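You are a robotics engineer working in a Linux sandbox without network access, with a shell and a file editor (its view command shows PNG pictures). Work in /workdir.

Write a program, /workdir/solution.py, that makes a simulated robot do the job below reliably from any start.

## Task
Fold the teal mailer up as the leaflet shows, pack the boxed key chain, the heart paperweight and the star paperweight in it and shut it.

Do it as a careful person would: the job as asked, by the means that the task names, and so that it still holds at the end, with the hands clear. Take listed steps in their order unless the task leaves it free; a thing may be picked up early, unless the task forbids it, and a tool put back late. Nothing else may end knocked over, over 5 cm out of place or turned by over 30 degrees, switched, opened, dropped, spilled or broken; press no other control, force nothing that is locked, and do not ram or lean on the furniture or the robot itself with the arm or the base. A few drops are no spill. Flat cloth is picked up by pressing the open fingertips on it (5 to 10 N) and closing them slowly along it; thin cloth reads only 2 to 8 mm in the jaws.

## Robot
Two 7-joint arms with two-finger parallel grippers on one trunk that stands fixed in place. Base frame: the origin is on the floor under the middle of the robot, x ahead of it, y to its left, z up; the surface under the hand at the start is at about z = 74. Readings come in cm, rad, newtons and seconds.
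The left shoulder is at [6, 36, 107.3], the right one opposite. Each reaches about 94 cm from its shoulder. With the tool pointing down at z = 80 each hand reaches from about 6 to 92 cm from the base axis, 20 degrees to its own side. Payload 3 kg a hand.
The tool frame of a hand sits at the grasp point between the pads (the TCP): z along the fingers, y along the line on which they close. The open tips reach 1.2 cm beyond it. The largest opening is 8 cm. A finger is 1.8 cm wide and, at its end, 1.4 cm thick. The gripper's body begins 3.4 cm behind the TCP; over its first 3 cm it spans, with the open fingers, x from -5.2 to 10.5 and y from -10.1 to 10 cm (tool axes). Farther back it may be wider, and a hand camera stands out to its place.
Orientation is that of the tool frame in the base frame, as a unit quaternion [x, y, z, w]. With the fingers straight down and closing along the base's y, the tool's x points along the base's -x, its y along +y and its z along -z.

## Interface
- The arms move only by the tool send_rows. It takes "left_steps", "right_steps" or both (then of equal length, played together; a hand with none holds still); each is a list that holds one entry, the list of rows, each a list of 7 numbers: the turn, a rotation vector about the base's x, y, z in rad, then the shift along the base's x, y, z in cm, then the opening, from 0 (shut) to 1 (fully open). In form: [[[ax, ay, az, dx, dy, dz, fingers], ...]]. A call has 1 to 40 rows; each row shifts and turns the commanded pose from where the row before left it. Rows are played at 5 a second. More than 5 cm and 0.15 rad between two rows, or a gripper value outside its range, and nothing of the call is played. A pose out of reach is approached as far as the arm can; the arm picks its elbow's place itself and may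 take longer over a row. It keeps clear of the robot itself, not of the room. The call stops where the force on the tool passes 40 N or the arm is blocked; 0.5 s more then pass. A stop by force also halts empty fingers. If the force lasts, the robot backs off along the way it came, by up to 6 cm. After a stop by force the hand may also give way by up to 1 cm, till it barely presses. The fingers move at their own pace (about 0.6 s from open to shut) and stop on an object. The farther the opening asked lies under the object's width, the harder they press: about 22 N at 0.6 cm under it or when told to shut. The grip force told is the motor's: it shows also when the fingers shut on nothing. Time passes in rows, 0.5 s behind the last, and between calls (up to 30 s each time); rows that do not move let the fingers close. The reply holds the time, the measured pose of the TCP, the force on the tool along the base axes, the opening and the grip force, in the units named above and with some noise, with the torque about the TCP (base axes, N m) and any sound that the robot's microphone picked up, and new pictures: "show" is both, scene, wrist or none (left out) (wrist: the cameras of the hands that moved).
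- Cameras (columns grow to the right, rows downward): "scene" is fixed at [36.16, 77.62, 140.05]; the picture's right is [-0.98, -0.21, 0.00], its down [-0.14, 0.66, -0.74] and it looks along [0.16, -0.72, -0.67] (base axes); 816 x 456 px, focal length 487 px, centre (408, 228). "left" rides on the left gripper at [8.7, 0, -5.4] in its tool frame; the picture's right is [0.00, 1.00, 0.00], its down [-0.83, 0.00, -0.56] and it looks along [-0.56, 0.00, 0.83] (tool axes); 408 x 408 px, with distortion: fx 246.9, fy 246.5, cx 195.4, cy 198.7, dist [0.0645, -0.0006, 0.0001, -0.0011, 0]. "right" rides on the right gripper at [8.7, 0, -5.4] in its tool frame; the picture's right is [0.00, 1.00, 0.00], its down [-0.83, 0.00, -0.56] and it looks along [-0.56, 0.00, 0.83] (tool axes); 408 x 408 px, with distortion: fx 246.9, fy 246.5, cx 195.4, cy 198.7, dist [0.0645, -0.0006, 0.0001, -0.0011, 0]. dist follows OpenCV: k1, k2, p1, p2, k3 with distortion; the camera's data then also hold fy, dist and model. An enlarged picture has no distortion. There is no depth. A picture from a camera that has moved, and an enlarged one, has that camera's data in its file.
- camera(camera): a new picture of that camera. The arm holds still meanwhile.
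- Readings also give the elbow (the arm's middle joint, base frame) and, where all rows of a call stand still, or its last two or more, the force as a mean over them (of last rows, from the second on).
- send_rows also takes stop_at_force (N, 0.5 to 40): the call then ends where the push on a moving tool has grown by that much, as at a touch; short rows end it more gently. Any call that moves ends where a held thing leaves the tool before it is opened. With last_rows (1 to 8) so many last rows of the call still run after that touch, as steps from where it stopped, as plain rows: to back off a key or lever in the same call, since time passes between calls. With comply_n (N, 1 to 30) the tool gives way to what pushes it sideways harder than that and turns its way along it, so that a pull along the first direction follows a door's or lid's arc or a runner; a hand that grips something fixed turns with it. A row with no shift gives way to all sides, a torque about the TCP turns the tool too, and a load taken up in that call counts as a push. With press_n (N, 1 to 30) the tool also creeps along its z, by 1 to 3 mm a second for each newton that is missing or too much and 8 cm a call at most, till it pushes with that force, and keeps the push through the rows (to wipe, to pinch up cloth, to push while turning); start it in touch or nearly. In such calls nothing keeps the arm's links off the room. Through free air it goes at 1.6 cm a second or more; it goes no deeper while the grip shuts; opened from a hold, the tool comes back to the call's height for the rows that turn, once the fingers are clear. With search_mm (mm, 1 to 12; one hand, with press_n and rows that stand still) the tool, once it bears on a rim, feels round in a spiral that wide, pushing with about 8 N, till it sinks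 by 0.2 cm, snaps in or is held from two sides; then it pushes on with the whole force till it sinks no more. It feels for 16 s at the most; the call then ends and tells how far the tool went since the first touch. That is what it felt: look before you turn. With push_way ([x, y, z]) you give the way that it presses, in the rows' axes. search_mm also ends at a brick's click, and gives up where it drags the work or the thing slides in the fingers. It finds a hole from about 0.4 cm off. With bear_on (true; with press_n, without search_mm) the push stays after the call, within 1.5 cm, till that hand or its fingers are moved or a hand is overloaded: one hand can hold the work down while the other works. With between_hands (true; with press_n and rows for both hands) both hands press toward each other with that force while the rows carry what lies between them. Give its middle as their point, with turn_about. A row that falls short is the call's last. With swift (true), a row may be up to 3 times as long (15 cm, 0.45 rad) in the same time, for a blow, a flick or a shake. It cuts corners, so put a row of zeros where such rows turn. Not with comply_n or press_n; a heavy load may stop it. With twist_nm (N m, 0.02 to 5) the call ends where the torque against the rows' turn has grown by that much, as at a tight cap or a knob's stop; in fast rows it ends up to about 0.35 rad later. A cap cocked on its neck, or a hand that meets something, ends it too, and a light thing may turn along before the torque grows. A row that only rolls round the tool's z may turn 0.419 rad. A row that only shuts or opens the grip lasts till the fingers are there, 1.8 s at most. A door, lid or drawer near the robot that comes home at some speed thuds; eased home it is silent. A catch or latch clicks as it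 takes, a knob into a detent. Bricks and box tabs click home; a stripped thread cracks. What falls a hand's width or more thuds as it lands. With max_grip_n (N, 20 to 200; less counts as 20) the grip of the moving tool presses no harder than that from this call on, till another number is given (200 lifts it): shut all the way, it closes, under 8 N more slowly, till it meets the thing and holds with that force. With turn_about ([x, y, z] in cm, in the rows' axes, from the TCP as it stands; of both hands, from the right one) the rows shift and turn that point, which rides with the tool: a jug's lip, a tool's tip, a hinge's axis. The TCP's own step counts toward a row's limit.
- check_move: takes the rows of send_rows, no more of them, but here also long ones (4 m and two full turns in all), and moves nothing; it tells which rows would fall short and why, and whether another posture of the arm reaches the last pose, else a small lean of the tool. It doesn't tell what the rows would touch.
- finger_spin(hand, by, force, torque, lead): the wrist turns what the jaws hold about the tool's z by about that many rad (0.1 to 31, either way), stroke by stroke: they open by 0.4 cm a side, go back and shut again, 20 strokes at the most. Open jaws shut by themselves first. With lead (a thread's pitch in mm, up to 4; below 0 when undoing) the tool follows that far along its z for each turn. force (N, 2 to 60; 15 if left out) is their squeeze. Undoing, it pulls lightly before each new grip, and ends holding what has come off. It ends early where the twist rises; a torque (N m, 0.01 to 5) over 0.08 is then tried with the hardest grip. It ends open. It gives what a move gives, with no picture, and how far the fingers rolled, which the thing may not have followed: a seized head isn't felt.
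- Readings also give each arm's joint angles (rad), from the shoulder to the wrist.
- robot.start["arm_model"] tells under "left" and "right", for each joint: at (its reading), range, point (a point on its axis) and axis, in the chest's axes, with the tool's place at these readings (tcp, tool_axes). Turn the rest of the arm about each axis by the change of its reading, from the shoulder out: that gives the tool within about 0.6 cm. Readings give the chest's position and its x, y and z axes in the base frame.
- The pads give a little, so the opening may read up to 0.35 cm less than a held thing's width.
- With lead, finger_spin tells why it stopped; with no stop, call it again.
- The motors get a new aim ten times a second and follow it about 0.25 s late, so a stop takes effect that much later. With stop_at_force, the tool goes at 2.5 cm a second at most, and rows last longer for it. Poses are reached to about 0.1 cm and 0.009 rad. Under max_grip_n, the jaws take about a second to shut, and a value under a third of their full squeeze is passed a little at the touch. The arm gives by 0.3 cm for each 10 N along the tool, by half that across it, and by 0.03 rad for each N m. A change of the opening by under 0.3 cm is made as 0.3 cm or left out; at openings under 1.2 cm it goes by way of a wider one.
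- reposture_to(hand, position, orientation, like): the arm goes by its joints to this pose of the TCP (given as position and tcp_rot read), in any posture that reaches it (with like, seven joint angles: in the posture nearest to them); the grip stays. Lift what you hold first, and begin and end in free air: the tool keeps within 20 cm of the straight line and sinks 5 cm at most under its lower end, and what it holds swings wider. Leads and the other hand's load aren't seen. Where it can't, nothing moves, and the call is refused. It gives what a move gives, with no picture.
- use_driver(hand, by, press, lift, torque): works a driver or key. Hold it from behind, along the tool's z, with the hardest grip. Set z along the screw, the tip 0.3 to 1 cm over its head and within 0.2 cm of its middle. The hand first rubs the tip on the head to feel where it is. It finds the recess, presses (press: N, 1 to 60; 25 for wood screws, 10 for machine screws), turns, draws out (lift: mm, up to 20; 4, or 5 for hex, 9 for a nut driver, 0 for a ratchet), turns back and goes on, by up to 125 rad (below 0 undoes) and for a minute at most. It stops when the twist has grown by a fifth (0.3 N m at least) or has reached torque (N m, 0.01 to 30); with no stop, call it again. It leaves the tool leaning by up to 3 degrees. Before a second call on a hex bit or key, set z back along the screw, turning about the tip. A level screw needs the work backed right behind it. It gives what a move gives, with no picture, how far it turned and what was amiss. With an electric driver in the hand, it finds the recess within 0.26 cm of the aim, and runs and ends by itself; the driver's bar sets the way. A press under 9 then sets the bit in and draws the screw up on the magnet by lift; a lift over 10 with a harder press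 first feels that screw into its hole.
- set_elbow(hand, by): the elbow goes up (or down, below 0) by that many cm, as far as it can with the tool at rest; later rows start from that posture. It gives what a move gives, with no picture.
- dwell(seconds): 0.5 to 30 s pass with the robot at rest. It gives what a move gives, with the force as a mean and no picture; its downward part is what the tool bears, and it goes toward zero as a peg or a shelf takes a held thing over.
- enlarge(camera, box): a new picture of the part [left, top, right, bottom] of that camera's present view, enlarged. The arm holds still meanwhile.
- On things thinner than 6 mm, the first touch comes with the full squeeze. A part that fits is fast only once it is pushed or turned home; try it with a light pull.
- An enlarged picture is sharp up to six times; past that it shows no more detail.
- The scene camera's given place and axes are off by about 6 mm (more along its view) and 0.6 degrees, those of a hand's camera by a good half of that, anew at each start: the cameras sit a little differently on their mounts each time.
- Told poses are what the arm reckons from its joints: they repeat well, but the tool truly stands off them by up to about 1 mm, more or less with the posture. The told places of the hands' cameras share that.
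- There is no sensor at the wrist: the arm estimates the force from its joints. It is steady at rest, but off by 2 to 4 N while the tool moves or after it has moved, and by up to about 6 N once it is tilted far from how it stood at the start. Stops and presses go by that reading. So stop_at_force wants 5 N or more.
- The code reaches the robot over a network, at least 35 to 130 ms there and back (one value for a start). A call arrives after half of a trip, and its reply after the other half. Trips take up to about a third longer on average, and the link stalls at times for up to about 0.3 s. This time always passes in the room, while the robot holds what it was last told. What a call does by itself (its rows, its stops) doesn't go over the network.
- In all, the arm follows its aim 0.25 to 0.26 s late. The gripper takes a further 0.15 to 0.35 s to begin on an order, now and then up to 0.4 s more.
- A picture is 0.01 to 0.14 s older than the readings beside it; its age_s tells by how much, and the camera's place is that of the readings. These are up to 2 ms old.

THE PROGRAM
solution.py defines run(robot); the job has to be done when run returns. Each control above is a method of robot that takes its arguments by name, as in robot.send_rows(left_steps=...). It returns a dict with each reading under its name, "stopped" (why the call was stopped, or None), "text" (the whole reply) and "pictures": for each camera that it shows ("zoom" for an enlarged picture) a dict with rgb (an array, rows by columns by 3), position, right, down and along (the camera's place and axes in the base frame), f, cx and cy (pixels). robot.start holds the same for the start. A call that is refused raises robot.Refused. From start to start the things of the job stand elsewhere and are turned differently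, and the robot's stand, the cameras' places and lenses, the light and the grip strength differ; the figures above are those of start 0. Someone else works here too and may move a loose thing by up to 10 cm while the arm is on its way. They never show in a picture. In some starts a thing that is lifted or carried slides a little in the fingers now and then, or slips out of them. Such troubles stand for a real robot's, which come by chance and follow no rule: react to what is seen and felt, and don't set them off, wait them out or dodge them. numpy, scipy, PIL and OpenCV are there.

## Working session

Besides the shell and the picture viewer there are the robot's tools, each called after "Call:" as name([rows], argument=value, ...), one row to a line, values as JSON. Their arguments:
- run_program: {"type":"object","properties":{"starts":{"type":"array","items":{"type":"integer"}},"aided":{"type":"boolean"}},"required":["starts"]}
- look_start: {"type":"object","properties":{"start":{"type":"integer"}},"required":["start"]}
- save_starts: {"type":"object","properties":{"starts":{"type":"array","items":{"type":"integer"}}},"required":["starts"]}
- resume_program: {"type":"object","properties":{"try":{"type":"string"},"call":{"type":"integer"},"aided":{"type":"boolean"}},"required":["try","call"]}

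Start 0 reads:
time_s: 0.0
left_position: [51.82, 30.41, 105.15]
left_tcp_rot: [0.0, 1.0, 0.0, 0.0]
left_ft_force: [0.0, 0.0, 0.0]
left_moment: [0.0, 0.0, 0.0]
left_grip_width: 8.0
left_gripper_force: 0.1
left_joint angles: [0.037, -0.234, 0.082, 2.382, 0.023, 0.991, 0.105]
left_elbow: [6.58, 35.27, 139.91]
right_position: [53.66, -22.01, 104.51]
right_tcp_rot: [0.0, 1.0, 0.0, 0.0]
right_ft_force: [0.0, 0.0, 0.0]
right_moment: [0.0, 0.0, 0.0]
right_grip_width: 8.0
right_gripper_force: 0.1
right_joint angles: [0.188, -0.124, 0.094, 2.283, 0.014, 0.981, 0.274]
right_elbow: [10.11, -34.4, 139.72]
chest position: [0.0, -0.0, 107.29]
chest axes: [[1.0, 0.0004, 0.0], [-0.0004, 1.0, 0.0], [0.0, 0.0, 1.0]]
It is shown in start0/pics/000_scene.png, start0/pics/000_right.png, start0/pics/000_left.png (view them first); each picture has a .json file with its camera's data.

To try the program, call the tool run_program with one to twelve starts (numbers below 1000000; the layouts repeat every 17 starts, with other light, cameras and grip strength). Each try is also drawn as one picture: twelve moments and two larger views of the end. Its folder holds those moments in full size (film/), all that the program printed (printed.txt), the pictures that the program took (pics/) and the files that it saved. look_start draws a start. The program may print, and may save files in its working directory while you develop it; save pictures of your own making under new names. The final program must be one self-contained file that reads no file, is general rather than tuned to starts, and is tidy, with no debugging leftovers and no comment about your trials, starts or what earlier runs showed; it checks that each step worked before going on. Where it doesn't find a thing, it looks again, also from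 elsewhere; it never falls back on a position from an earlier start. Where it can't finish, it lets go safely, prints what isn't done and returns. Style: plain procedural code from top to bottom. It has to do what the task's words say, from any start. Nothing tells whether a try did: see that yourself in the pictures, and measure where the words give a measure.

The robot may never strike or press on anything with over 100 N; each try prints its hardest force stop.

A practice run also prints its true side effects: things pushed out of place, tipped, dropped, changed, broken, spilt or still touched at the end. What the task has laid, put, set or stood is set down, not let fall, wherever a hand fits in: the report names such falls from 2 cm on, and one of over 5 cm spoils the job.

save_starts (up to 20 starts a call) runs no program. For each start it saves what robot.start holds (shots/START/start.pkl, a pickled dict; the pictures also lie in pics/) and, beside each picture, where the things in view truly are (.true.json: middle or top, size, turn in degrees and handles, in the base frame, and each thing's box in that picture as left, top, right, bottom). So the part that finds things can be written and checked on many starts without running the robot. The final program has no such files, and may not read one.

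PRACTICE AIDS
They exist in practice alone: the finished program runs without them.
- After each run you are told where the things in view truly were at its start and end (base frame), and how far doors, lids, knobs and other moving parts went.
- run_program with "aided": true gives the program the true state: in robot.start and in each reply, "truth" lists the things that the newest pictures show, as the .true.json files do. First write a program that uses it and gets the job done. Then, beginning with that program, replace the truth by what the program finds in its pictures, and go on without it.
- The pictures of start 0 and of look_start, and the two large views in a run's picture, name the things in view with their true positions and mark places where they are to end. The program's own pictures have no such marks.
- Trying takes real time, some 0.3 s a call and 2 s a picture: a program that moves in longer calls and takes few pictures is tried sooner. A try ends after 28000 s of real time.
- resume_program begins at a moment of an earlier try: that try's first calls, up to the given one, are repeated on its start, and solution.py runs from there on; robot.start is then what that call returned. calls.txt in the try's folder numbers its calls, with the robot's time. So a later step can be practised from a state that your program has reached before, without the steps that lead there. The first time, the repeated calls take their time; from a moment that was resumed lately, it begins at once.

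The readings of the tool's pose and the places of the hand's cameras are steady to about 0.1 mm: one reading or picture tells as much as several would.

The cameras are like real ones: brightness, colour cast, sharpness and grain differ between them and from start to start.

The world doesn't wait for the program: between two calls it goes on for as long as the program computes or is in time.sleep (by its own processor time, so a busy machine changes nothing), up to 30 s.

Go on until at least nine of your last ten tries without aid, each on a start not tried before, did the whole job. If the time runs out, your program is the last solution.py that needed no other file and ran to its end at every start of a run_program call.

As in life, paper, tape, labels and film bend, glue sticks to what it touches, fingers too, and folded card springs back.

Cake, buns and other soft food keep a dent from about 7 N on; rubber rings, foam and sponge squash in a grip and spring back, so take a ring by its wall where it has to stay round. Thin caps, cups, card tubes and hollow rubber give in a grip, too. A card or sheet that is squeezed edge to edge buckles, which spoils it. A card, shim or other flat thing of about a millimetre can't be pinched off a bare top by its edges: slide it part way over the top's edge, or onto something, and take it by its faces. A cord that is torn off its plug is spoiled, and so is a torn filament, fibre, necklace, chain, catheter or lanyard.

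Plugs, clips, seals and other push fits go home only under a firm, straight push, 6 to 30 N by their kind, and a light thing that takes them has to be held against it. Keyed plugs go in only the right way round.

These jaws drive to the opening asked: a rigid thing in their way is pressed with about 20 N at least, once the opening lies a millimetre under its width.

```bash
cd /workdir && ls -laR . | head -50 && cat start0/pics/*.json; nproc; free -g; python3 -V; pip list 2>/dev/null
```

```text
.:
total 16
drwxr-xr-x  4 agent agent 4096 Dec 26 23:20 .
drwxr-xr-x 22 root  root  4096 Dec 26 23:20 ..
drwxr-xr-x  2 agent agent 4096 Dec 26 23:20 pics
drwxr-xr-x  3 agent agent 4096 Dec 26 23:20 start0

./pics:
total 8
drwxr-xr-x 2 agent agent 4096 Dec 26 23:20 .
drwxr-xr-x 4 agent agent 4096 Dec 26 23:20 ..

./start0:
total 12
drwxr-xr-x 3 agent agent 4096 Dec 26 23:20 .
drwxr-xr-x 4 agent agent 4096 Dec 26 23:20 ..
drwxr-xr-x 2 agent agent 4096 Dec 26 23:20 pics

./start0/pics:
total 1000
drwxr-xr-x 2 agent agent   4096 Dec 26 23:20 .
drwxr-xr-x 3 agent agent   4096 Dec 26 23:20 ..
-rw-r--r-- 1 agent agent    274 Jan  1  1970 000_left.json
-rw-r--r-- 1 agent agent 231263 Jan  1  1970 000_left.png
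-rw-r--r-- 1 agent agent    273 Jan  1  1970 000_right.json
-rw-r--r-- 1 agent agent 221254 Jan  1  1970 000_right.png
-rw-r--r-- 1 agent agent    196 Jan  1  1970 000_scene.json
-rw-r--r-- 1 agent agent 541701 Jan  1  1970 000_scene.png
{"position": [43.15, 30.41, 110.45], "right": [-0.0011, 1.0, -0.0012], "down": [0.8266, 0.0017, 0.5627], "along": [0.5627, -0.0004, -0.8268], "f": 246.9, "cx": 195.4, "cy": 198.7, "fy": 246.5, "dist": [0.0645, -0.0006, 0.0001, -0.0011, 0], "model": "radial", "age_s": 0.027}{"position": [45.02, -22.06, 109.84], "right": [-0.0008, 1.0, -0.0005], "down": [0.8266, 0.001, 0.5629], "along": [0.5629, 0.0001, -0.8266], "f": 246.9, "cx": 195.4, "cy": 198.7, "fy": 246.5, "dist": [0.0645, -0.0006, 0.0001, -0.0011, 0], "model": "radial", "age_s": 0.044}{"position": [36.16, 77.62, 140.05], "right": [-0.9775, -0.2109, 0.0], "down": [-0.1423, 0.6597, -0.7379], "along": [0.1556, -0.7213, -0.6749], "f": 487.1, "cx": 408.0, "cy": 228.0, "age_s": 0.04}2
               total        used        free      shared  buff/cache   available
Mem:               3           0           3           0           0           3
Swap:              0           0           0
Python 3.13.15
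```

View /workdir/start0/pics/000_scene.png

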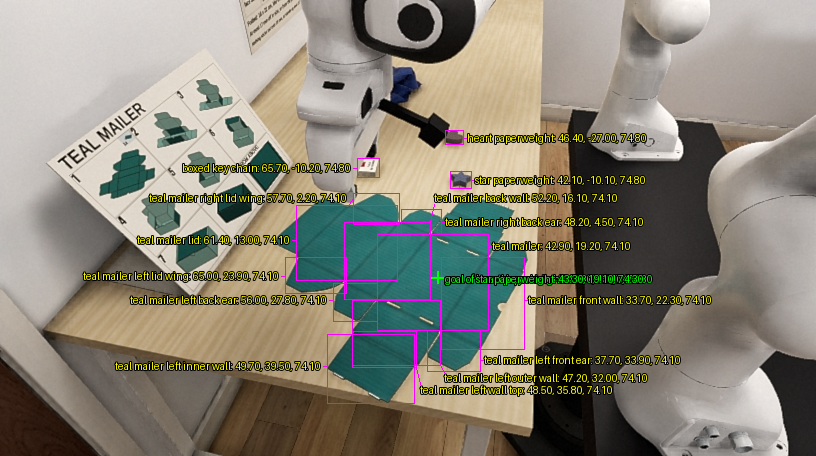

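View /workdir/start0/pics/000_right.png

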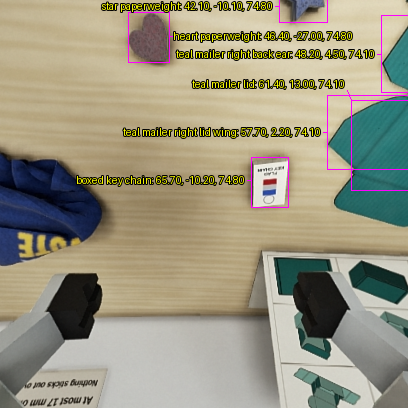

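View /workdir/start0/pics/000_left.png

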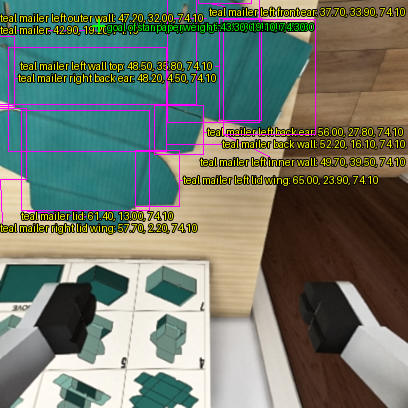

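Call:
save_starts(starts=[0,1,2,3,4,5,6,7,8,9,10,11,12,13,14,15,16])

```text
shots/0: start.pkl, pics/000_scene.true.json, pics/000_right.true.json, pics/000_left.true.json
shots/1: start.pkl, pics/000_scene.true.json, pics/000_right.true.json, pics/000_left.true.json
shots/2: start.pkl, pics/000_scene.true.json, pics/000_right.true.json, pics/000_left.true.json
shots/3: start.pkl, pics/000_scene.true.json, pics/000_right.true.json, pics/000_left.true.json
shots/4: start.pkl, pics/000_scene.true.json, pics/000_right.true.json, pics/000_left.true.json
shots/5: start.pkl, pics/000_scene.true.json, pics/000_right.true.json, pics/000_left.true.json
shots/6: start.pkl, pics/000_scene.true.json, pics/000_right.true.json, pics/000_left.true.json
shots/7: start.pkl, pics/000_scene.true.json, pics/000_right.true.json, pics/000_left.true.json
shots/8: start.pkl, pics/000_scene.true.json, pics/000_right.true.json, pics/000_left.true.json
shots/9: start.pkl, pics/000_scene.true.json, pics/000_right.true.json, pics/000_left.true.json
shots/10: start.pkl, pics/000_scene.true.json, pics/000_right.true.json, pics/000_left.true.json
shots/11: start.pkl, pics/000_scene.true.json, pics/000_right.true.json, pics/000_left.true.json
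shots/12: start.pkl, pics/000_scene.true.json, pics/000_right.true.json, pics/000_left.true.json
shots/13: start.pkl, pics/000_scene.true.json, pics/000_right.true.json, pics/000_left.true.json
shots/14: start.pkl, pics/000_scene.true.json, pics/000_right.true.json, pics/000_left.true.json
shots/15: start.pkl, pics/000_scene.true.json, pics/000_right.true.json, pics/000_left.true.json
shots/16: start.pkl, pics/000_scene.true.json, pics/000_right.true.json, pics/000_left.true.json
```

```bash
cd /workdir && ls shots/0 shots/0/pics && cat shots/0/pics/000_scene.true.json && python3 -c "
import pickle
d=pickle.load(open('shots/0/start.pkl','rb'))
for k,v in d.items():
    if k=='pictures':
        for c,p in v.items(): print(c,{a:(b if a!='rgb' else b.shape) for a,b in p.items()})
    else: print(k,v)
"; python3 -c "
import numpy, scipy, cv2, PIL; print(numpy.__version__, scipy.__version__, cv2.__version__, PIL.__version__)
import importlib
for m in ['matplotlib','mujoco','sklearn','skimage','torch','numba']:
    try: importlib.import_module(m); print(m,'ok')
    except Exception as e: print(m,'no')
"; which gcc g++ cc
```

```text
shots/0:
pics
start.pkl

shots/0/pics:
000_left.json
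000_left.png
000_left.true.json
000_right.json
000_right.png
000_right.true.json
000_scene.json
000_scene.png
000_scene.true.json
{"time_s": 0.0, "things": [{"name": "teal mailer", "centre": [42.9, 19.2, 74.1], "size": [19.6, 12.3, 0.3], "yaw": -109.0, "tilt": 0, "foot_top_z": [74.0, 74.3], "box": [377, 234, 488, 330]}, {"name": "boxed key chain", "centre": [65.7, -10.2, 74.8], "size": [5.2, 8.0, 1.6], "yaw": -83.0, "tilt": 0, "foot_top_z": [74.0, 75.6], "box": [357, 158, 379, 177]}, {"name": "teal mailer inside", "top": [43.3, 19.1, 74.3], "size": [15.2, 9.6], "yaw": -109.0}, {"name": "heart paperweight", "centre": [46.4, -27.0, 74.8], "size": [4.6, 4.4, 1.6], "yaw": 129.0, "tilt": 0, "foot_top_z": [74.0, 75.6], "box": [445, 130, 463, 144]}, {"name": "star paperweight", "centre": [42.1, -10.1, 74.8], "size": [4.8, 4.5, 1.6], "yaw": 39.0, "tilt": 0, "foot_top_z": [74.0, 75.6], "box": [450, 171, 471, 188]}, {"name": "teal mailer left outer wall", "centre": [47.2, 32.0, 74.1], "moves": "turns", "axis": [0.95, -0.32, 0.0], "pivot": [46.1, 28.5, 74.1], "now": 0.0, "shut_open": [90.0, 0.0], "box": [352, 300, 440, 365]}, {"name": "teal mailer left back ear", "centre": [56.0, 27.8, 74.1], "handles": [[56.3, 30.0, 74.1]], "moves": "turns", "axis": [0.95, -0.32, 0.0], "pivot": [55.3, 25.1, 74.1], "now": 0.0, "shut_open": [90.0, 0.0], "box": [333, 283, 377, 321]}, {"name": "teal mailer left wall top", "centre": [48.5, 35.8, 74.1], "moves": "turns", "axis": [0.95, -0.32, 0.0], "pivot": [48.4, 35.5, 74.1], "now": 0.0, "shut_open": [90.0, 0.0], "box": [352, 331, 416, 367]}, {"name": "teal mailer left inner wall", "centre": [49.7, 39.5, 74.1], "handles": [[50.6, 42.2, 74.1]], "moves": "turns", "axis": [0.95, -0.32, 0.0], "pivot": [48.6, 36.1, 74.1], "now": 0.0, "shut_open": [90.0, 0.0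], "box": [327, 334, 414, 403]}, {"name": "teal mailer back wall", "centre": [52.2, 16.1, 74.1], "moves": "turns", "axis": [-0.32, -0.95, 0.0], "pivot": [48.8, 17.3, 74.1], "now": -0.0, "shut_open": [90.0, 0.0], "box": [344, 222, 430, 299]}, {"name": "teal mailer left front ear", "centre": [37.7, 33.9, 74.1], "handles": [[38.7, 35.9, 74.1]], "moves": "turns", "axis": [0.95, -0.32, 0.0], "pivot": [36.6, 31.4, 74.1], "now": -0.0, "shut_open": [90.0, 0.0], "box": [427, 330, 480, 371]}, {"name": "teal mailer left lid wing", "centre": [65.0, 23.9, 74.1], "handles": [[67.0, 26.2, 74.1]], "moves": "turns", "axis": [0.95, -0.32, 0.0], "pivot": [64.0, 21.3, 74.1], "now": 0.0, "shut_open": [90.0, 0.0], "box": [285, 257, 346, 293]}, {"name": "teal mailer lid", "centre": [61.4, 13.0, 74.1], "moves": "turns", "axis": [-0.32, -0.95, 0.0], "pivot": [55.7, 14.9, 74.1], "now": -0.0, "shut_open": [90.0, 0.0], "box": [296, 205, 397, 280]}, {"name": "teal mailer front wall", "centre": [33.7, 22.3, 74.1], "moves": "turns", "axis": [0.32, 0.95, 0.0], "pivot": [37.1, 21.2, 74.1], "now": 0.0, "shut_open": [90.0, 0.0], "box": [441, 257, 524, 349]}, {"name": "teal mailer right lid wing", "centre": [57.7, 2.2, 74.1], "handles": [[58.0, -0.9, 74.1]], "moves": "turns", "axis": [-0.95, 0.32, 0.0], "pivot": [58.4, 4.8, 74.1], "now": 0.0, "shut_open": [90.0, 0.0], "box": [353, 193, 399, 224]}, {"name": "teal mailer right back ear", "centre": [48.2, 4.5, 74.1], "handles": [[47.1, 2.6, 74.1]], "moves": "turns", "axis": [-0.95, 0.32, 0.0], "pivot": [49.3, 7.1, 74.1], "now": 0.0, "shut_open": [90.0, 0.0], "box": [401, 209, 441, 234]}]}stopped None
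text time_s: 0.0
left_position: [51.82, 30.41, 105.15]
left_tcp_rot: [0.0, 1.0, 0.0, 0.0]
left_ft_force: [0.0, 0.0, 0.0]
left_moment: [0.0, 0.0, 0.0]
left_grip_width: 8.0
left_gripper_force: 0.1
left_joint angles: [0.037, -0.234, 0.082, 2.382, 0.023, 0.991, 0.105]
left_elbow: [6.58, 35.27, 139.91]
right_position: [53.66, -22.01, 104.51]
right_tcp_rot: [0.0, 1.0, 0.0, 0.0]
right_ft_force: [0.0, 0.0, 0.0]
right_moment: [0.0, 0.0, 0.0]
right_grip_width: 8.0
right_gripper_force: 0.1
right_joint angles: [0.188, -0.124, 0.094, 2.283, 0.014, 0.981, 0.274]
right_elbow: [10.11, -34.4, 139.72]
chest position: [0.0, -0.0, 107.29]
chest axes: [[1.0, 0.0004, 0.0], [-0.0004, 1.0, 0.0], [0.0, 0.0, 1.0]]
time_s 0.0
left_position [51.82, 30.41, 105.15]
left_tcp_rot [0.0, 1.0, 0.0, 0.0]
left_ft_force [0.0, 0.0, 0.0]
left_moment [0.0, 0.0, 0.0]
left_grip_width 8.0
left_gripper_force 0.1
left_joint angles [0.037, -0.234, 0.082, 2.382, 0.023, 0.991, 0.105]
left_elbow [6.58, 35.27, 139.91]
right_position [53.66, -22.01, 104.51]
right_tcp_rot [0.0, 1.0, 0.0, 0.0]
right_ft_force [0.0, 0.0, 0.0]
right_moment [0.0, 0.0, 0.0]
right_grip_width 8.0
right_gripper_force 0.1
right_joint angles [0.188, -0.124, 0.094, 2.283, 0.014, 0.981, 0.274]
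right_elbow [10.11, -34.4, 139.72]
chest position [0.0, -0.0, 107.29]
chest axes [[1.0, 0.0004, 0.0], [-0.0004, 1.0, 0.0], [0.0, 0.0, 1.0]]
scene {'position': array([ 36.16,  77.62, 140.05]), 'right': array([-0.9775, -0.2109,  0.    ]), 'down': array([-0.1423,  0.6597, -0.7379]), 'along': array([ 0.1556, -0.7213, -0.6749]), 'f': 487.1, 'cx': 408.0, 'cy': 228.0, 'age_s': 0.04, 'rgb': (456, 816, 3)}
right {'position': array([ 45.02, -22.06, 109.84]), 'right': array([-8.e-04,  1.e+00, -5.e-04]), 'down': array([0.8266, 0.001 , 0.5629]), 'along': array([ 5.629e-01,  1.000e-04, -8.266e-01]), 'f': 246.9, 'cx': 195.4, 'cy': 198.7, 'fy': 246.5, 'dist': array([ 0.0645, -0.0006,  0.0001, -0.0011,  0.    ]), 'model': 'radial', 'age_s': 0.044, 'rgb': (408, 408, 3)}
left {'position': array([ 43.15,  30.41, 110.45]), 'right': array([-0.0011,  1.    , -0.0012]), 'down': array([0.8266, 0.0017, 0.5627]), 'along': array([ 5.627e-01, -4.000e-04, -8.268e-01]), 'f': 246.9, 'cx': 195.4, 'cy': 198.7, 'fy': 246.5, 'dist': array([ 0.0645, -0.0006,  0.0001, -0.0011,  0.    ]), 'model': 'radial', 'age_s': 0.027, 'rgb': (408, 408, 3)}
arm_model {'left': {'at': [0.03752, -0.23387, 0.08116, 2.3829, 0.02269, 0.9917, 0.1042], 'range': [[-2.86234, 2.86234], [-1.72788, 1.72788], [-2.86234, 2.86234], [0.10472, 3.03687], [-2.86234, 2.86234], [-0.57596, 3.12414], [-3.64774, 2.07694]], 'point': [[6.0, 36.0, 0.0], [6.0, 36.0, 0.0], [-1.32, 36.27, 30.74], [6.65, 35.31, 32.65], [43.09, 31.31, 18.54], [43.09, 31.31, 18.54], [51.85, 30.39, 7.85]], 'axis': [[0.0, 0.0, -1.0], [0.0375, 0.9993, 0.0], [0.2315, -0.0087, -0.9728], [0.1161, 0.9931, 0.0188], [-0.8326, 0.087, 0.5471], [0.1038, 0.9946, -0.0002], [-0.0003, 0.0002, 1.0]], 'slides': [False, False, False, False, False, False, False], 'tcp': [51.85, 30.39, -2.15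], 'tool_axes': [[-1.0, -0.0002, -0.0003], [-0.0002, 1.0, -0.0002], [0.0003, -0.0002, -1.0]]}, 'right': {'at': [0.18884, -0.12322, 0.09425, 2.28237, 0.01431, 0.9814, 0.27437], 'range': [[-2.86234, 2.86234], [-1.72788, 1.72788], [-2.86234, 2.86234], [0.10472, 3.03687], [-2.86234, 2.86234], [-0.57596, 3.12414], [-3.64774, 2.07694]], 'point': [[6.0, -36.0, 0.0], [6.0, -36.0, 0.0], [2.18, -36.73, 31.36], [10.04, -34.44, 32.37], [45.16, -24.42, 17.91], [45.16, -24.42, 17.91], [53.64, -22.03, 7.21]], 'axis': [[0.0, 0.0, 1.0], [-0.1877, 0.9822, 0.0], [-0.1208, -0.0231, 0.9924], [-0.2786, 0.9603, -0.0116], [0.8005, 0.2256, -0.5553], [-0.271, 0.9626, 0.0003], [0.0005, 0.0005, -1.0]], 'slides': [False, False, False, False, False, False, False], 'tcp': [53.64, -22.03, -2.79], 'tool_axes': [[-1.0, 0.0, -0.0005], [0.0, 1.0, 0.0005], [0.0005, 0.0005, -1.0]]}}
2.3.5 1.16.1 4.12.0 12.3.0
matplotlib no
mujoco ok
sklearn no
skimage no
torch no
numba nowhich: no gcc in (/usr/local/sbin:/usr/local/bin:/usr/sbin:/usr/bin:/sbin:/bin)
which: no g++ in (/usr/local/sbin:/usr/local/bin:/usr/sbin:/usr/bin:/sbin:/bin)
which: no cc in (/usr/local/sbin:/usr/local/bin:/usr/sbin:/usr/bin:/sbin:/bin)
```

```bash
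cd /workdir && mkdir -p tmp && python3 -c "
from PIL import Image
ims=[Image.open(f'shots/{i}/pics/000_scene.png') for i in range(17)]
for k in range(3):
    W=Image.new('RGB',(816*2,456*3))
    for j,im in enumerate(ims[k*6:k*6+6]): W.paste(im,((j%2)*816,(j//2)*456))
    W.save(f'tmp/m{k}.png')
"
```

```text
(no output)
```

View /workdir/tmp/m0.png

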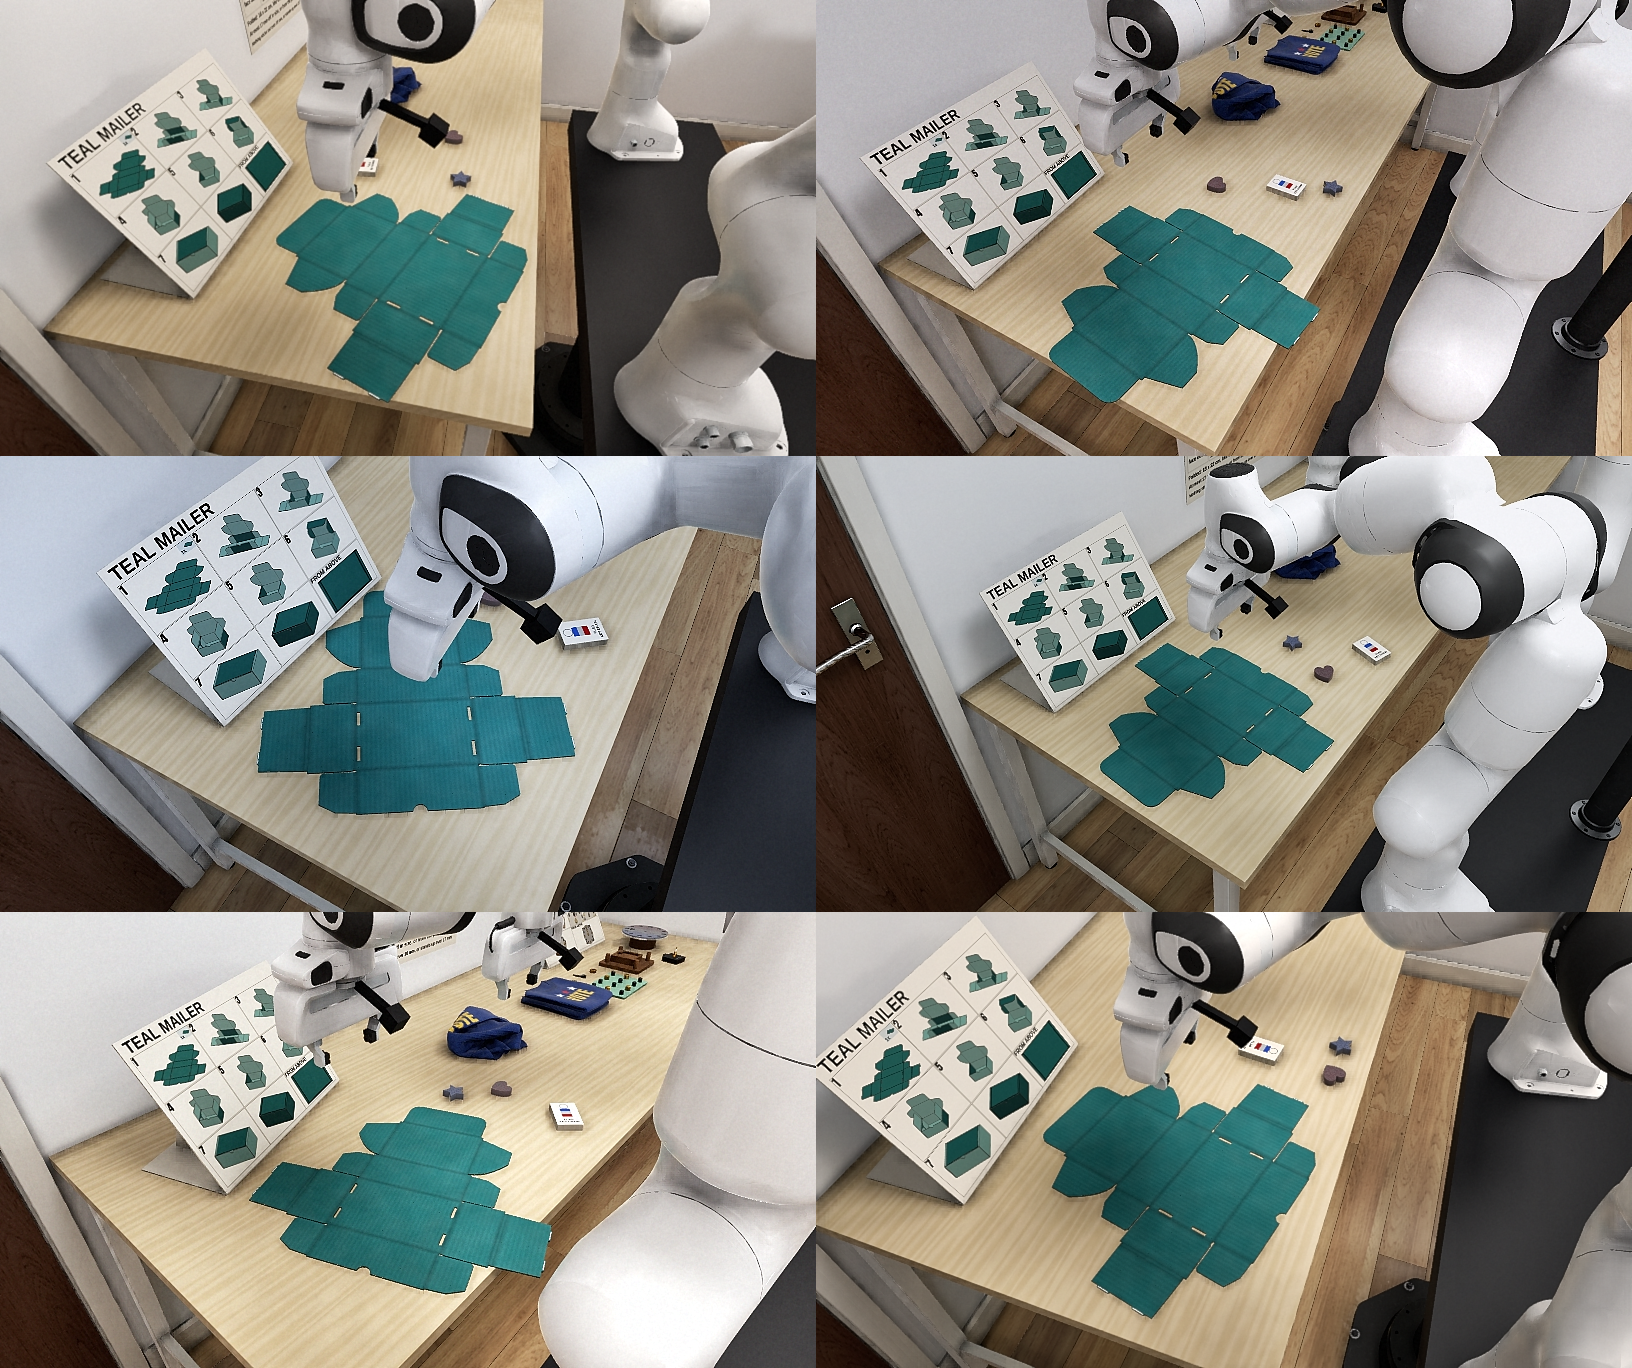

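View /workdir/tmp/m1.png

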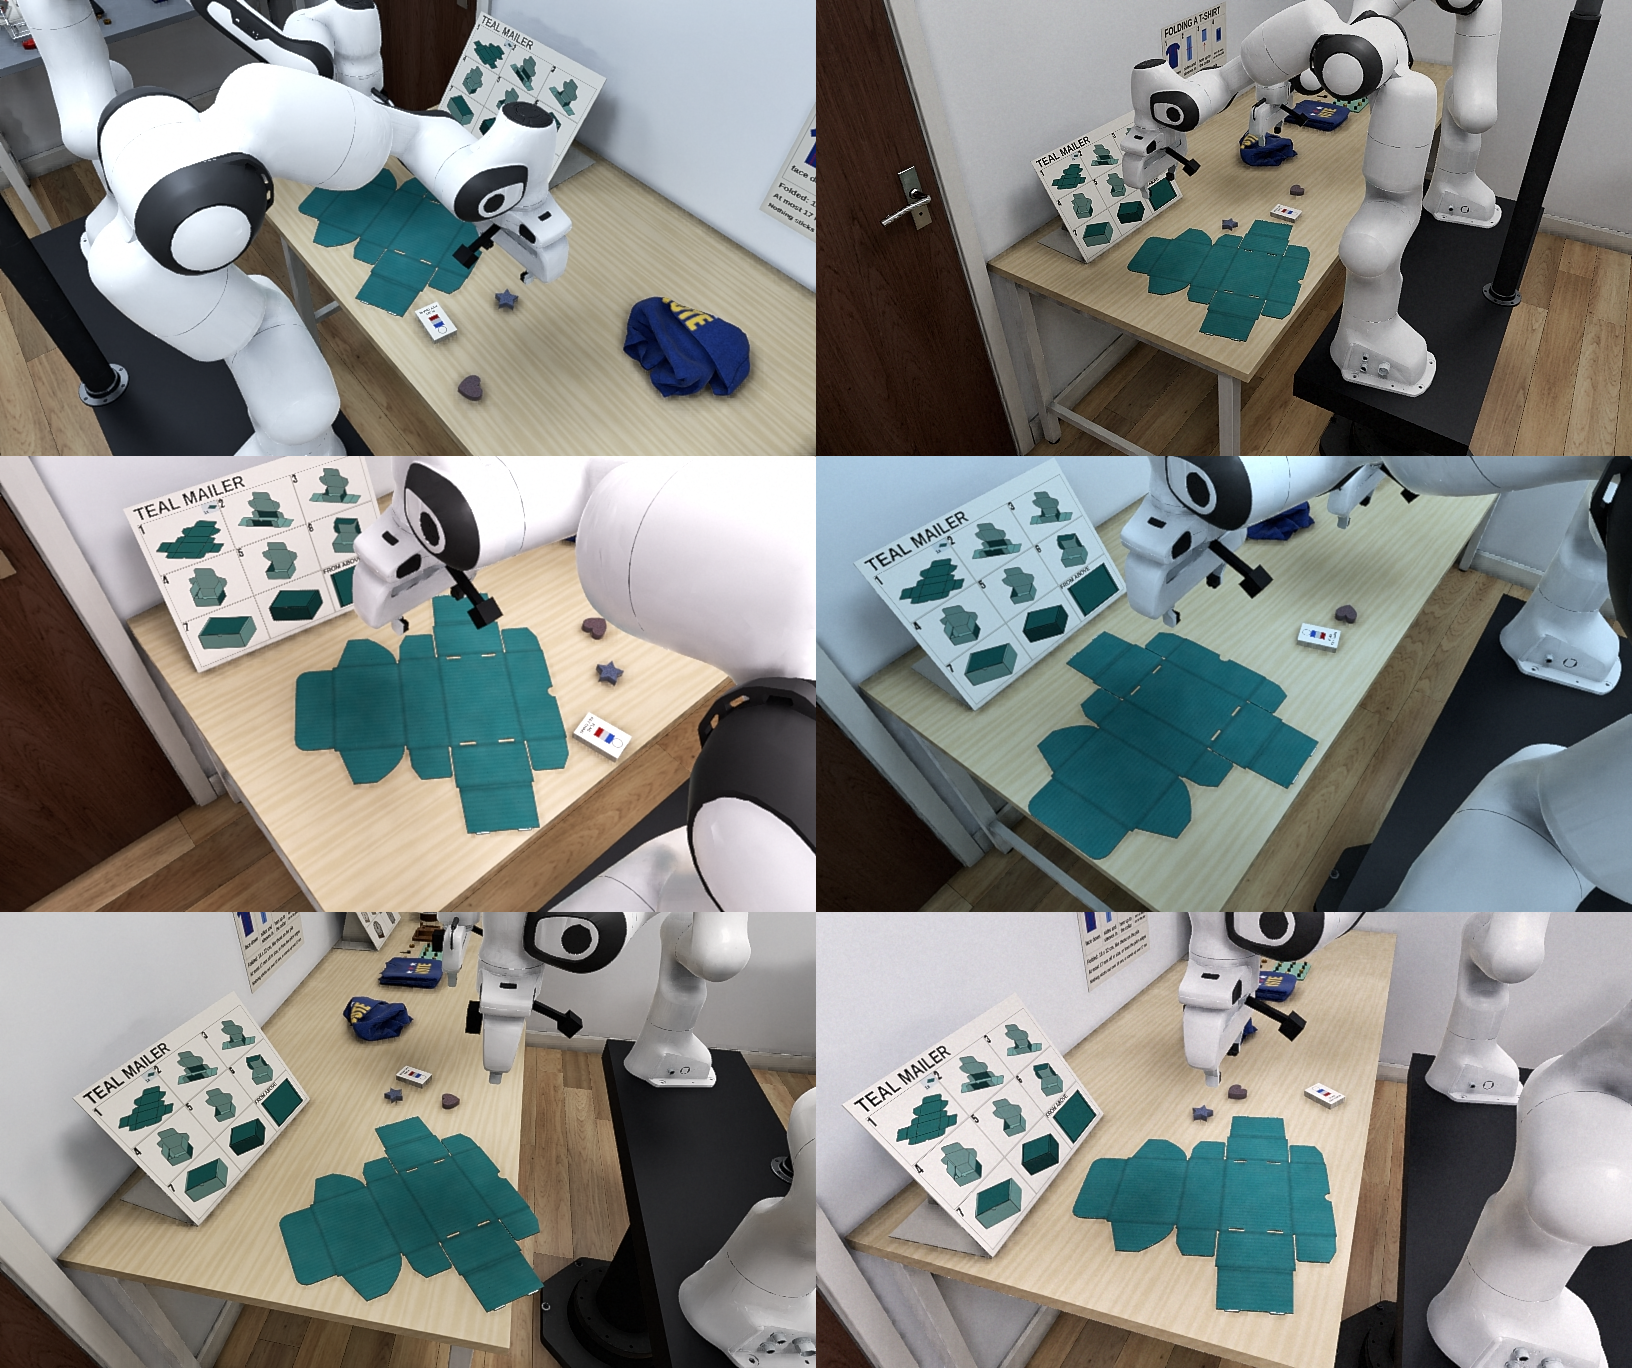

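View /workdir/tmp/m2.png

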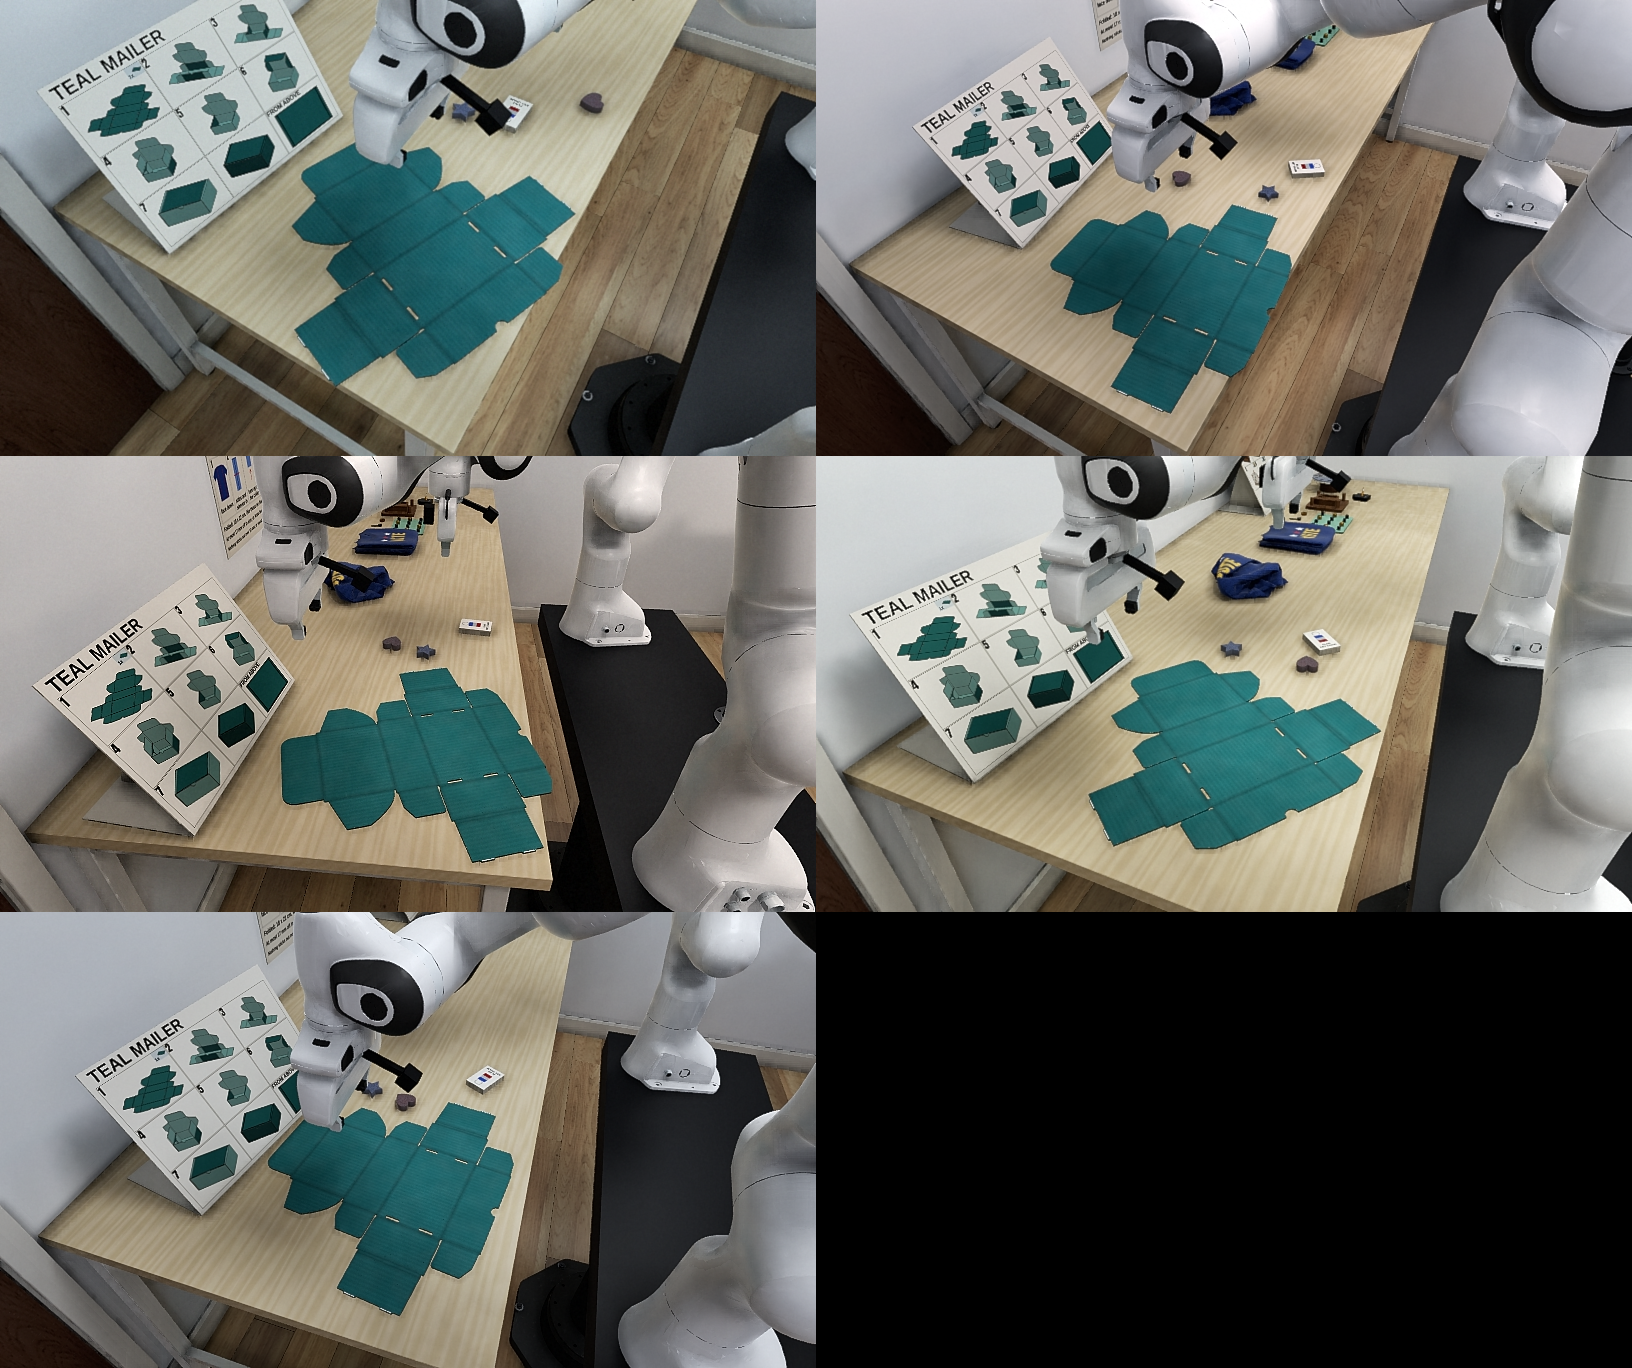

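```bash
cd /workdir && python3 -c "
import json,pickle,numpy as np
for i in range(17):
    T={}
    for c in ['scene','left','right']:
        for t in json.load(open(f'shots/{i}/pics/000_{c}.true.json'))['things']: T[t['name']]=t
    d=pickle.load(open(f'shots/{i}/start.pkl','rb'))
    m=T.get('teal mailer')
    print(i,m['centre'],m['size'],m['yaw'], [(n[:5],T[n]['centre'][:2],T[n]['yaw'],T[n]['size']) for n in ['boxed key chain','heart paperweight','star paperweight'] if n in T], d['left_position'],d['right_position'], d['chest position'],d['pictures']['scene']['position'],d['pictures']['scene']['f'])
    if i in(0,1): print([n for n in T])
"
cat > solution.py <<'E'
import numpy as np
def run(robot):
    r=robot.enlarge(camera='scene',box=[40,40,300,300])
    r=robot.enlarge(camera='scene',box=[80,100,190,210])
    r=robot.enlarge(camera='scene',box=[150,60,260,170])
    r=robot.enlarge(camera='scene',box=[120,170,230,280])
    r=robot.enlarge(camera='scene',box=[190,110,300,220])
    r=robot.send_rows(left_steps=[[[0,-0.1,0,-0.5,-2,1,1]]*6],show='both')
    print(r['text'])
    print(r.keys())
    r=robot.enlarge(camera='left',box=[0,0,408,408])
    print(r['text'])
    print({k:v for k,v in r['pictures']['zoom'].items() if k!='rgb'}, r['pictures']['zoom']['rgb'].shape)
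    print([t for t in robot.start['truth']])
E
```

```text
0 [42.9, 19.2, 74.1] [19.6, 12.3, 0.3] -109.0 [('boxed', [65.7, -10.2], -83.0, [5.2, 8.0, 1.6]), ('heart', [46.4, -27.0], 129.0, [4.6, 4.4, 1.6]), ('star ', [42.1, -10.1], 39.0, [4.8, 4.5, 1.6])] [51.82, 30.41, 105.15] [53.66, -22.01, 104.51] [0.0, -0.0, 107.29] [ 36.16  77.62 140.05] 487.1
['teal mailer', 'boxed key chain', 'teal mailer inside', 'heart paperweight', 'star paperweight', 'teal mailer left outer wall', 'teal mailer left back ear', 'teal mailer left wall top', 'teal mailer left inner wall', 'teal mailer back wall', 'teal mailer left front ear', 'teal mailer left lid wing', 'teal mailer lid', 'teal mailer front wall', 'teal mailer right lid wing', 'teal mailer right back ear']
1 [51.5, 18.1, 74.1] [19.6, 12.3, 0.3] -8.0 [('boxed', [46.5, -13.8], -92.0, [5.2, 8.0, 1.6]), ('heart', [61.6, -6.4], 138.0, [4.6, 4.4, 1.6]), ('star ', [37.0, -19.1], -179.0, [4.8, 4.5, 1.6])] [57.23, 24.4, 105.76] [63.59, -23.1, 102.17] [-0.0, -0.0, 107.31] [ 11.75  78.81 150.99] 526.1
['teal mailer', 'boxed key chain', 'teal mailer inside', 'heart paperweight', 'star paperweight', 'teal mailer back wall', 'teal mailer right back ear', 'teal mailer right outer wall', 'teal mailer lid', 'teal mailer right lid wing', 'teal mailer right wall top', 'teal mailer left back ear', 'teal mailer front wall', 'teal mailer right inner wall', 'teal mailer right front ear', 'blue t-shirt']
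2 [58.6, 9.0, 74.1] [19.6, 12.3, 0.3] -149.0 [('boxed', [41.8, -23.1], -52.0, [5.2, 8.0, 1.6]), ('heart', [60.1, -23.8], 140.0, [4.6, 4.4, 1.6]), ('star ', [53.1, -36.3], 29.0, [4.8, 4.5, 1.6])] [51.8, 13.12, 107.32] [46.98, -29.39, 105.78] [0.0, 0.01, 107.29] [ 35.99  51.43 156.22] 589.0
3 [58.3, 14.6, 74.1] [19.6, 12.3, 0.3] -5.0 [('boxed', [39.7, -19.4], -108.0, [5.2, 8.0, 1.6]), ('heart', [44.6, -5.2], -130.0, [4.6, 4.4, 1.6]), ('star ', [56.8, -10.5], 30.0, [4.8, 4.5, 1.6])] [51.89, 22.25, 105.16] [56.34, -18.48, 99.95] [0.0, 0.01, 107.3] [7.0000e-02 9.5450e+01 1.7441e+02] 626.4
4 [49.0, 21.5, 74.1] [19.6, 12.3, 0.3] -158.0 [('boxed', [41.4, -21.9], -139.0, [5.2, 8.0, 1.6]), ('heart', [57.6, -22.0], 151.0, [4.6, 4.4, 1.6]), ('star ', [64.3, -14.3], 165.0, [4.8, 4.5, 1.6])] [55.68, 23.37, 103.71] [52.26, -15.82, 101.9] [-0.01, -0.01, 107.29] [  2.8   69.8  138.08] 551.6
5 [54.3, 14.5, 74.1] [19.6, 12.3, 0.3] -102.0 [('boxed', [56.8, -20.0], 84.0, [5.2, 8.0, 1.6]), ('heart', [41.5, -18.0], 46.0, [4.6, 4.4, 1.6]), ('star ', [41.9, -26.7], -82.0, [4.8, 4.5, 1.6])] [58.62, 16.2, 102.84] [58.56, -28.19, 98.88] [0.0, -0.01, 107.32] [ 31.84  71.71 156.74] 604.5
6 [57.3, -5.0, 74.1] [19.6, 12.3, 0.3] 26.0 [('boxed', [41.6, -26.7], 171.0, [5.2, 8.0, 1.6]), ('heart', [37.4, -42.1], -122.0, [4.6, 4.4, 1.6]), ('star ', [56.9, -31.2], 171.0, [4.8, 4.5, 1.6])] [48.15, 5.86, 100.09] [46.08, -38.9, 101.74] [0.01, -0.01, 107.29] [ -6.57 -85.02 178.2 ] 626.4
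7 [41.1, 22.8, 74.1] [19.6, 12.3, 0.3] -77.0 [('boxed', [45.6, -6.9], 90.0, [5.2, 8.0, 1.6]), ('heart', [48.9, -20.6], 148.0, [4.6, 4.4, 1.6]), ('star ', [57.2, 6.4], -168.0, [4.8, 4.5, 1.6])] [58.01, 36.75, 102.62] [52.6, -8.88, 97.66] [-0.01, -0.0, 107.31] [-20.26 137.33 172.32] 626.4
8 [48.9, 12.3, 74.1] [19.6, 12.3, 0.3] -33.0 [('boxed', [29.9, 1.9], 104.0, [5.2, 8.0, 1.6]), ('heart', [47.1, -15.9], 2.0, [4.6, 4.4, 1.6]), ('star ', [37.9, -9.2], 69.0, [4.8, 4.5, 1.6])] [47.51, 25.5, 107.07] [64.65, -17.34, 104.8] [-0.0, -0.01, 107.28] [  5.77  61.24 164.21] 626.4
9 [56.5, 16.8, 74.1] [19.6, 12.3, 0.3] 1.0 [('boxed', [43.6, -11.7], -73.0, [5.2, 8.0, 1.6]), ('heart', [42.2, -21.9], 13.0, [4.6, 4.4, 1.6]), ('star ', [63.8, -19.8], 103.0, [4.8, 4.5, 1.6])] [49.69, 21.64, 105.5] [45.78, -23.35, 97.52] [0.0, -0.0, 107.29] [ 16.04  64.61 150.81] 531.9
10 [53.8, 20.5, 74.1] [19.6, 12.3, 0.3] -54.0 [('boxed', [68.0, -18.0], 71.0, [5.2, 8.0, 1.6]), ('heart', [57.0, -9.4], -80.0, [4.6, 4.4, 1.6]), ('star ', [71.0, -9.0], 70.0, [4.8, 4.5, 1.6])] [47.38, 19.95, 106.62] [58.86, -18.7, 103.51] [0.01, 0.0, 107.3] [ 48.    83.81 145.67] 475.8
11 [42.7, 18.2, 74.1] [19.6, 12.3, 0.3] -76.0 [('boxed', [35.8, -18.5], -121.0, [5.2, 8.0, 1.6]), ('heart', [55.7, -13.5], 141.0, [4.6, 4.4, 1.6]), ('star ', [60.6, -2.8], -102.0, [4.8, 4.5, 1.6])] [47.24, 24.52, 103.69] [53.32, -20.31, 106.8] [-0.0, 0.01, 107.29] [ 27.87  87.83 137.64] 521.1
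12 [54.8, 24.3, 74.1] [19.6, 12.3, 0.3] -111.0 [('boxed', [60.6, -13.5], -1.0, [5.2, 8.0, 1.6]), ('heart', [48.5, -24.7], 119.0, [4.6, 4.4, 1.6]), ('star ', [69.5, -8.9], -28.0, [4.8, 4.5, 1.6])] [59.23, 26.03, 103.69] [55.28, -15.05, 98.95] [0.0, -0.02, 107.29] [ 33.79  69.33 152.95] 569.9
13 [52.2, 20.6, 74.1] [19.6, 12.3, 0.3] -86.0 [('boxed', [48.9, -24.0], 123.0, [5.2, 8.0, 1.6]), ('heart', [74.1, -6.3], -45.0, [4.6, 4.4, 1.6]), ('star ', [53.3, -10.8], 24.0, [4.8, 4.5, 1.6])] [56.69, 23.0, 103.86] [54.27, -24.75, 106.82] [0.0, -0.01, 107.31] [ 20.46  74.47 149.53] 497.3
14 [38.9, 12.0, 74.1] [19.6, 12.3, 0.3] -71.0 [('boxed', [35.0, -32.3], -97.0, [5.2, 8.0, 1.6]), ('heart', [55.3, -22.2], -12.0, [4.6, 4.4, 1.6]), ('star ', [46.9, -18.8], 95.0, [4.8, 4.5, 1.6])] [63.9, 13.83, 100.25] [43.48, -27.94, 98.3] [-0.02, -0.01, 107.29] [ 40.77  81.03 135.99] 492.3
15 [45.0, 21.5, 74.1] [19.6, 12.3, 0.3] -127.0 [('boxed', [42.8, -20.3], -136.0, [5.2, 8.0, 1.6]), ('heart', [43.3, -10.3], 19.0, [4.6, 4.4, 1.6]), ('star ', [60.0, -9.8], 63.0, [4.8, 4.5, 1.6])] [62.99, 27.24, 99.79] [50.58, -13.43, 104.49] [0.0, -0.0, 107.31] [ 23.41  82.44 134.41] 530.6
16 [47.7, 18.1, 74.1] [19.6, 12.3, 0.3] -97.0 [('boxed', [43.9, -17.2], -28.0, [5.2, 8.0, 1.6]), ('heart', [59.8, -3.9], 58.0, [4.6, 4.4, 1.6]), ('star ', [68.2, -5.8], -126.0, [4.8, 4.5, 1.6])] [58.89, 25.12, 98.76] [56.14, -22.72, 102.35] [0.0, 0.01, 107.31] [ 34.71  74.25 145.67] 480.4
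```

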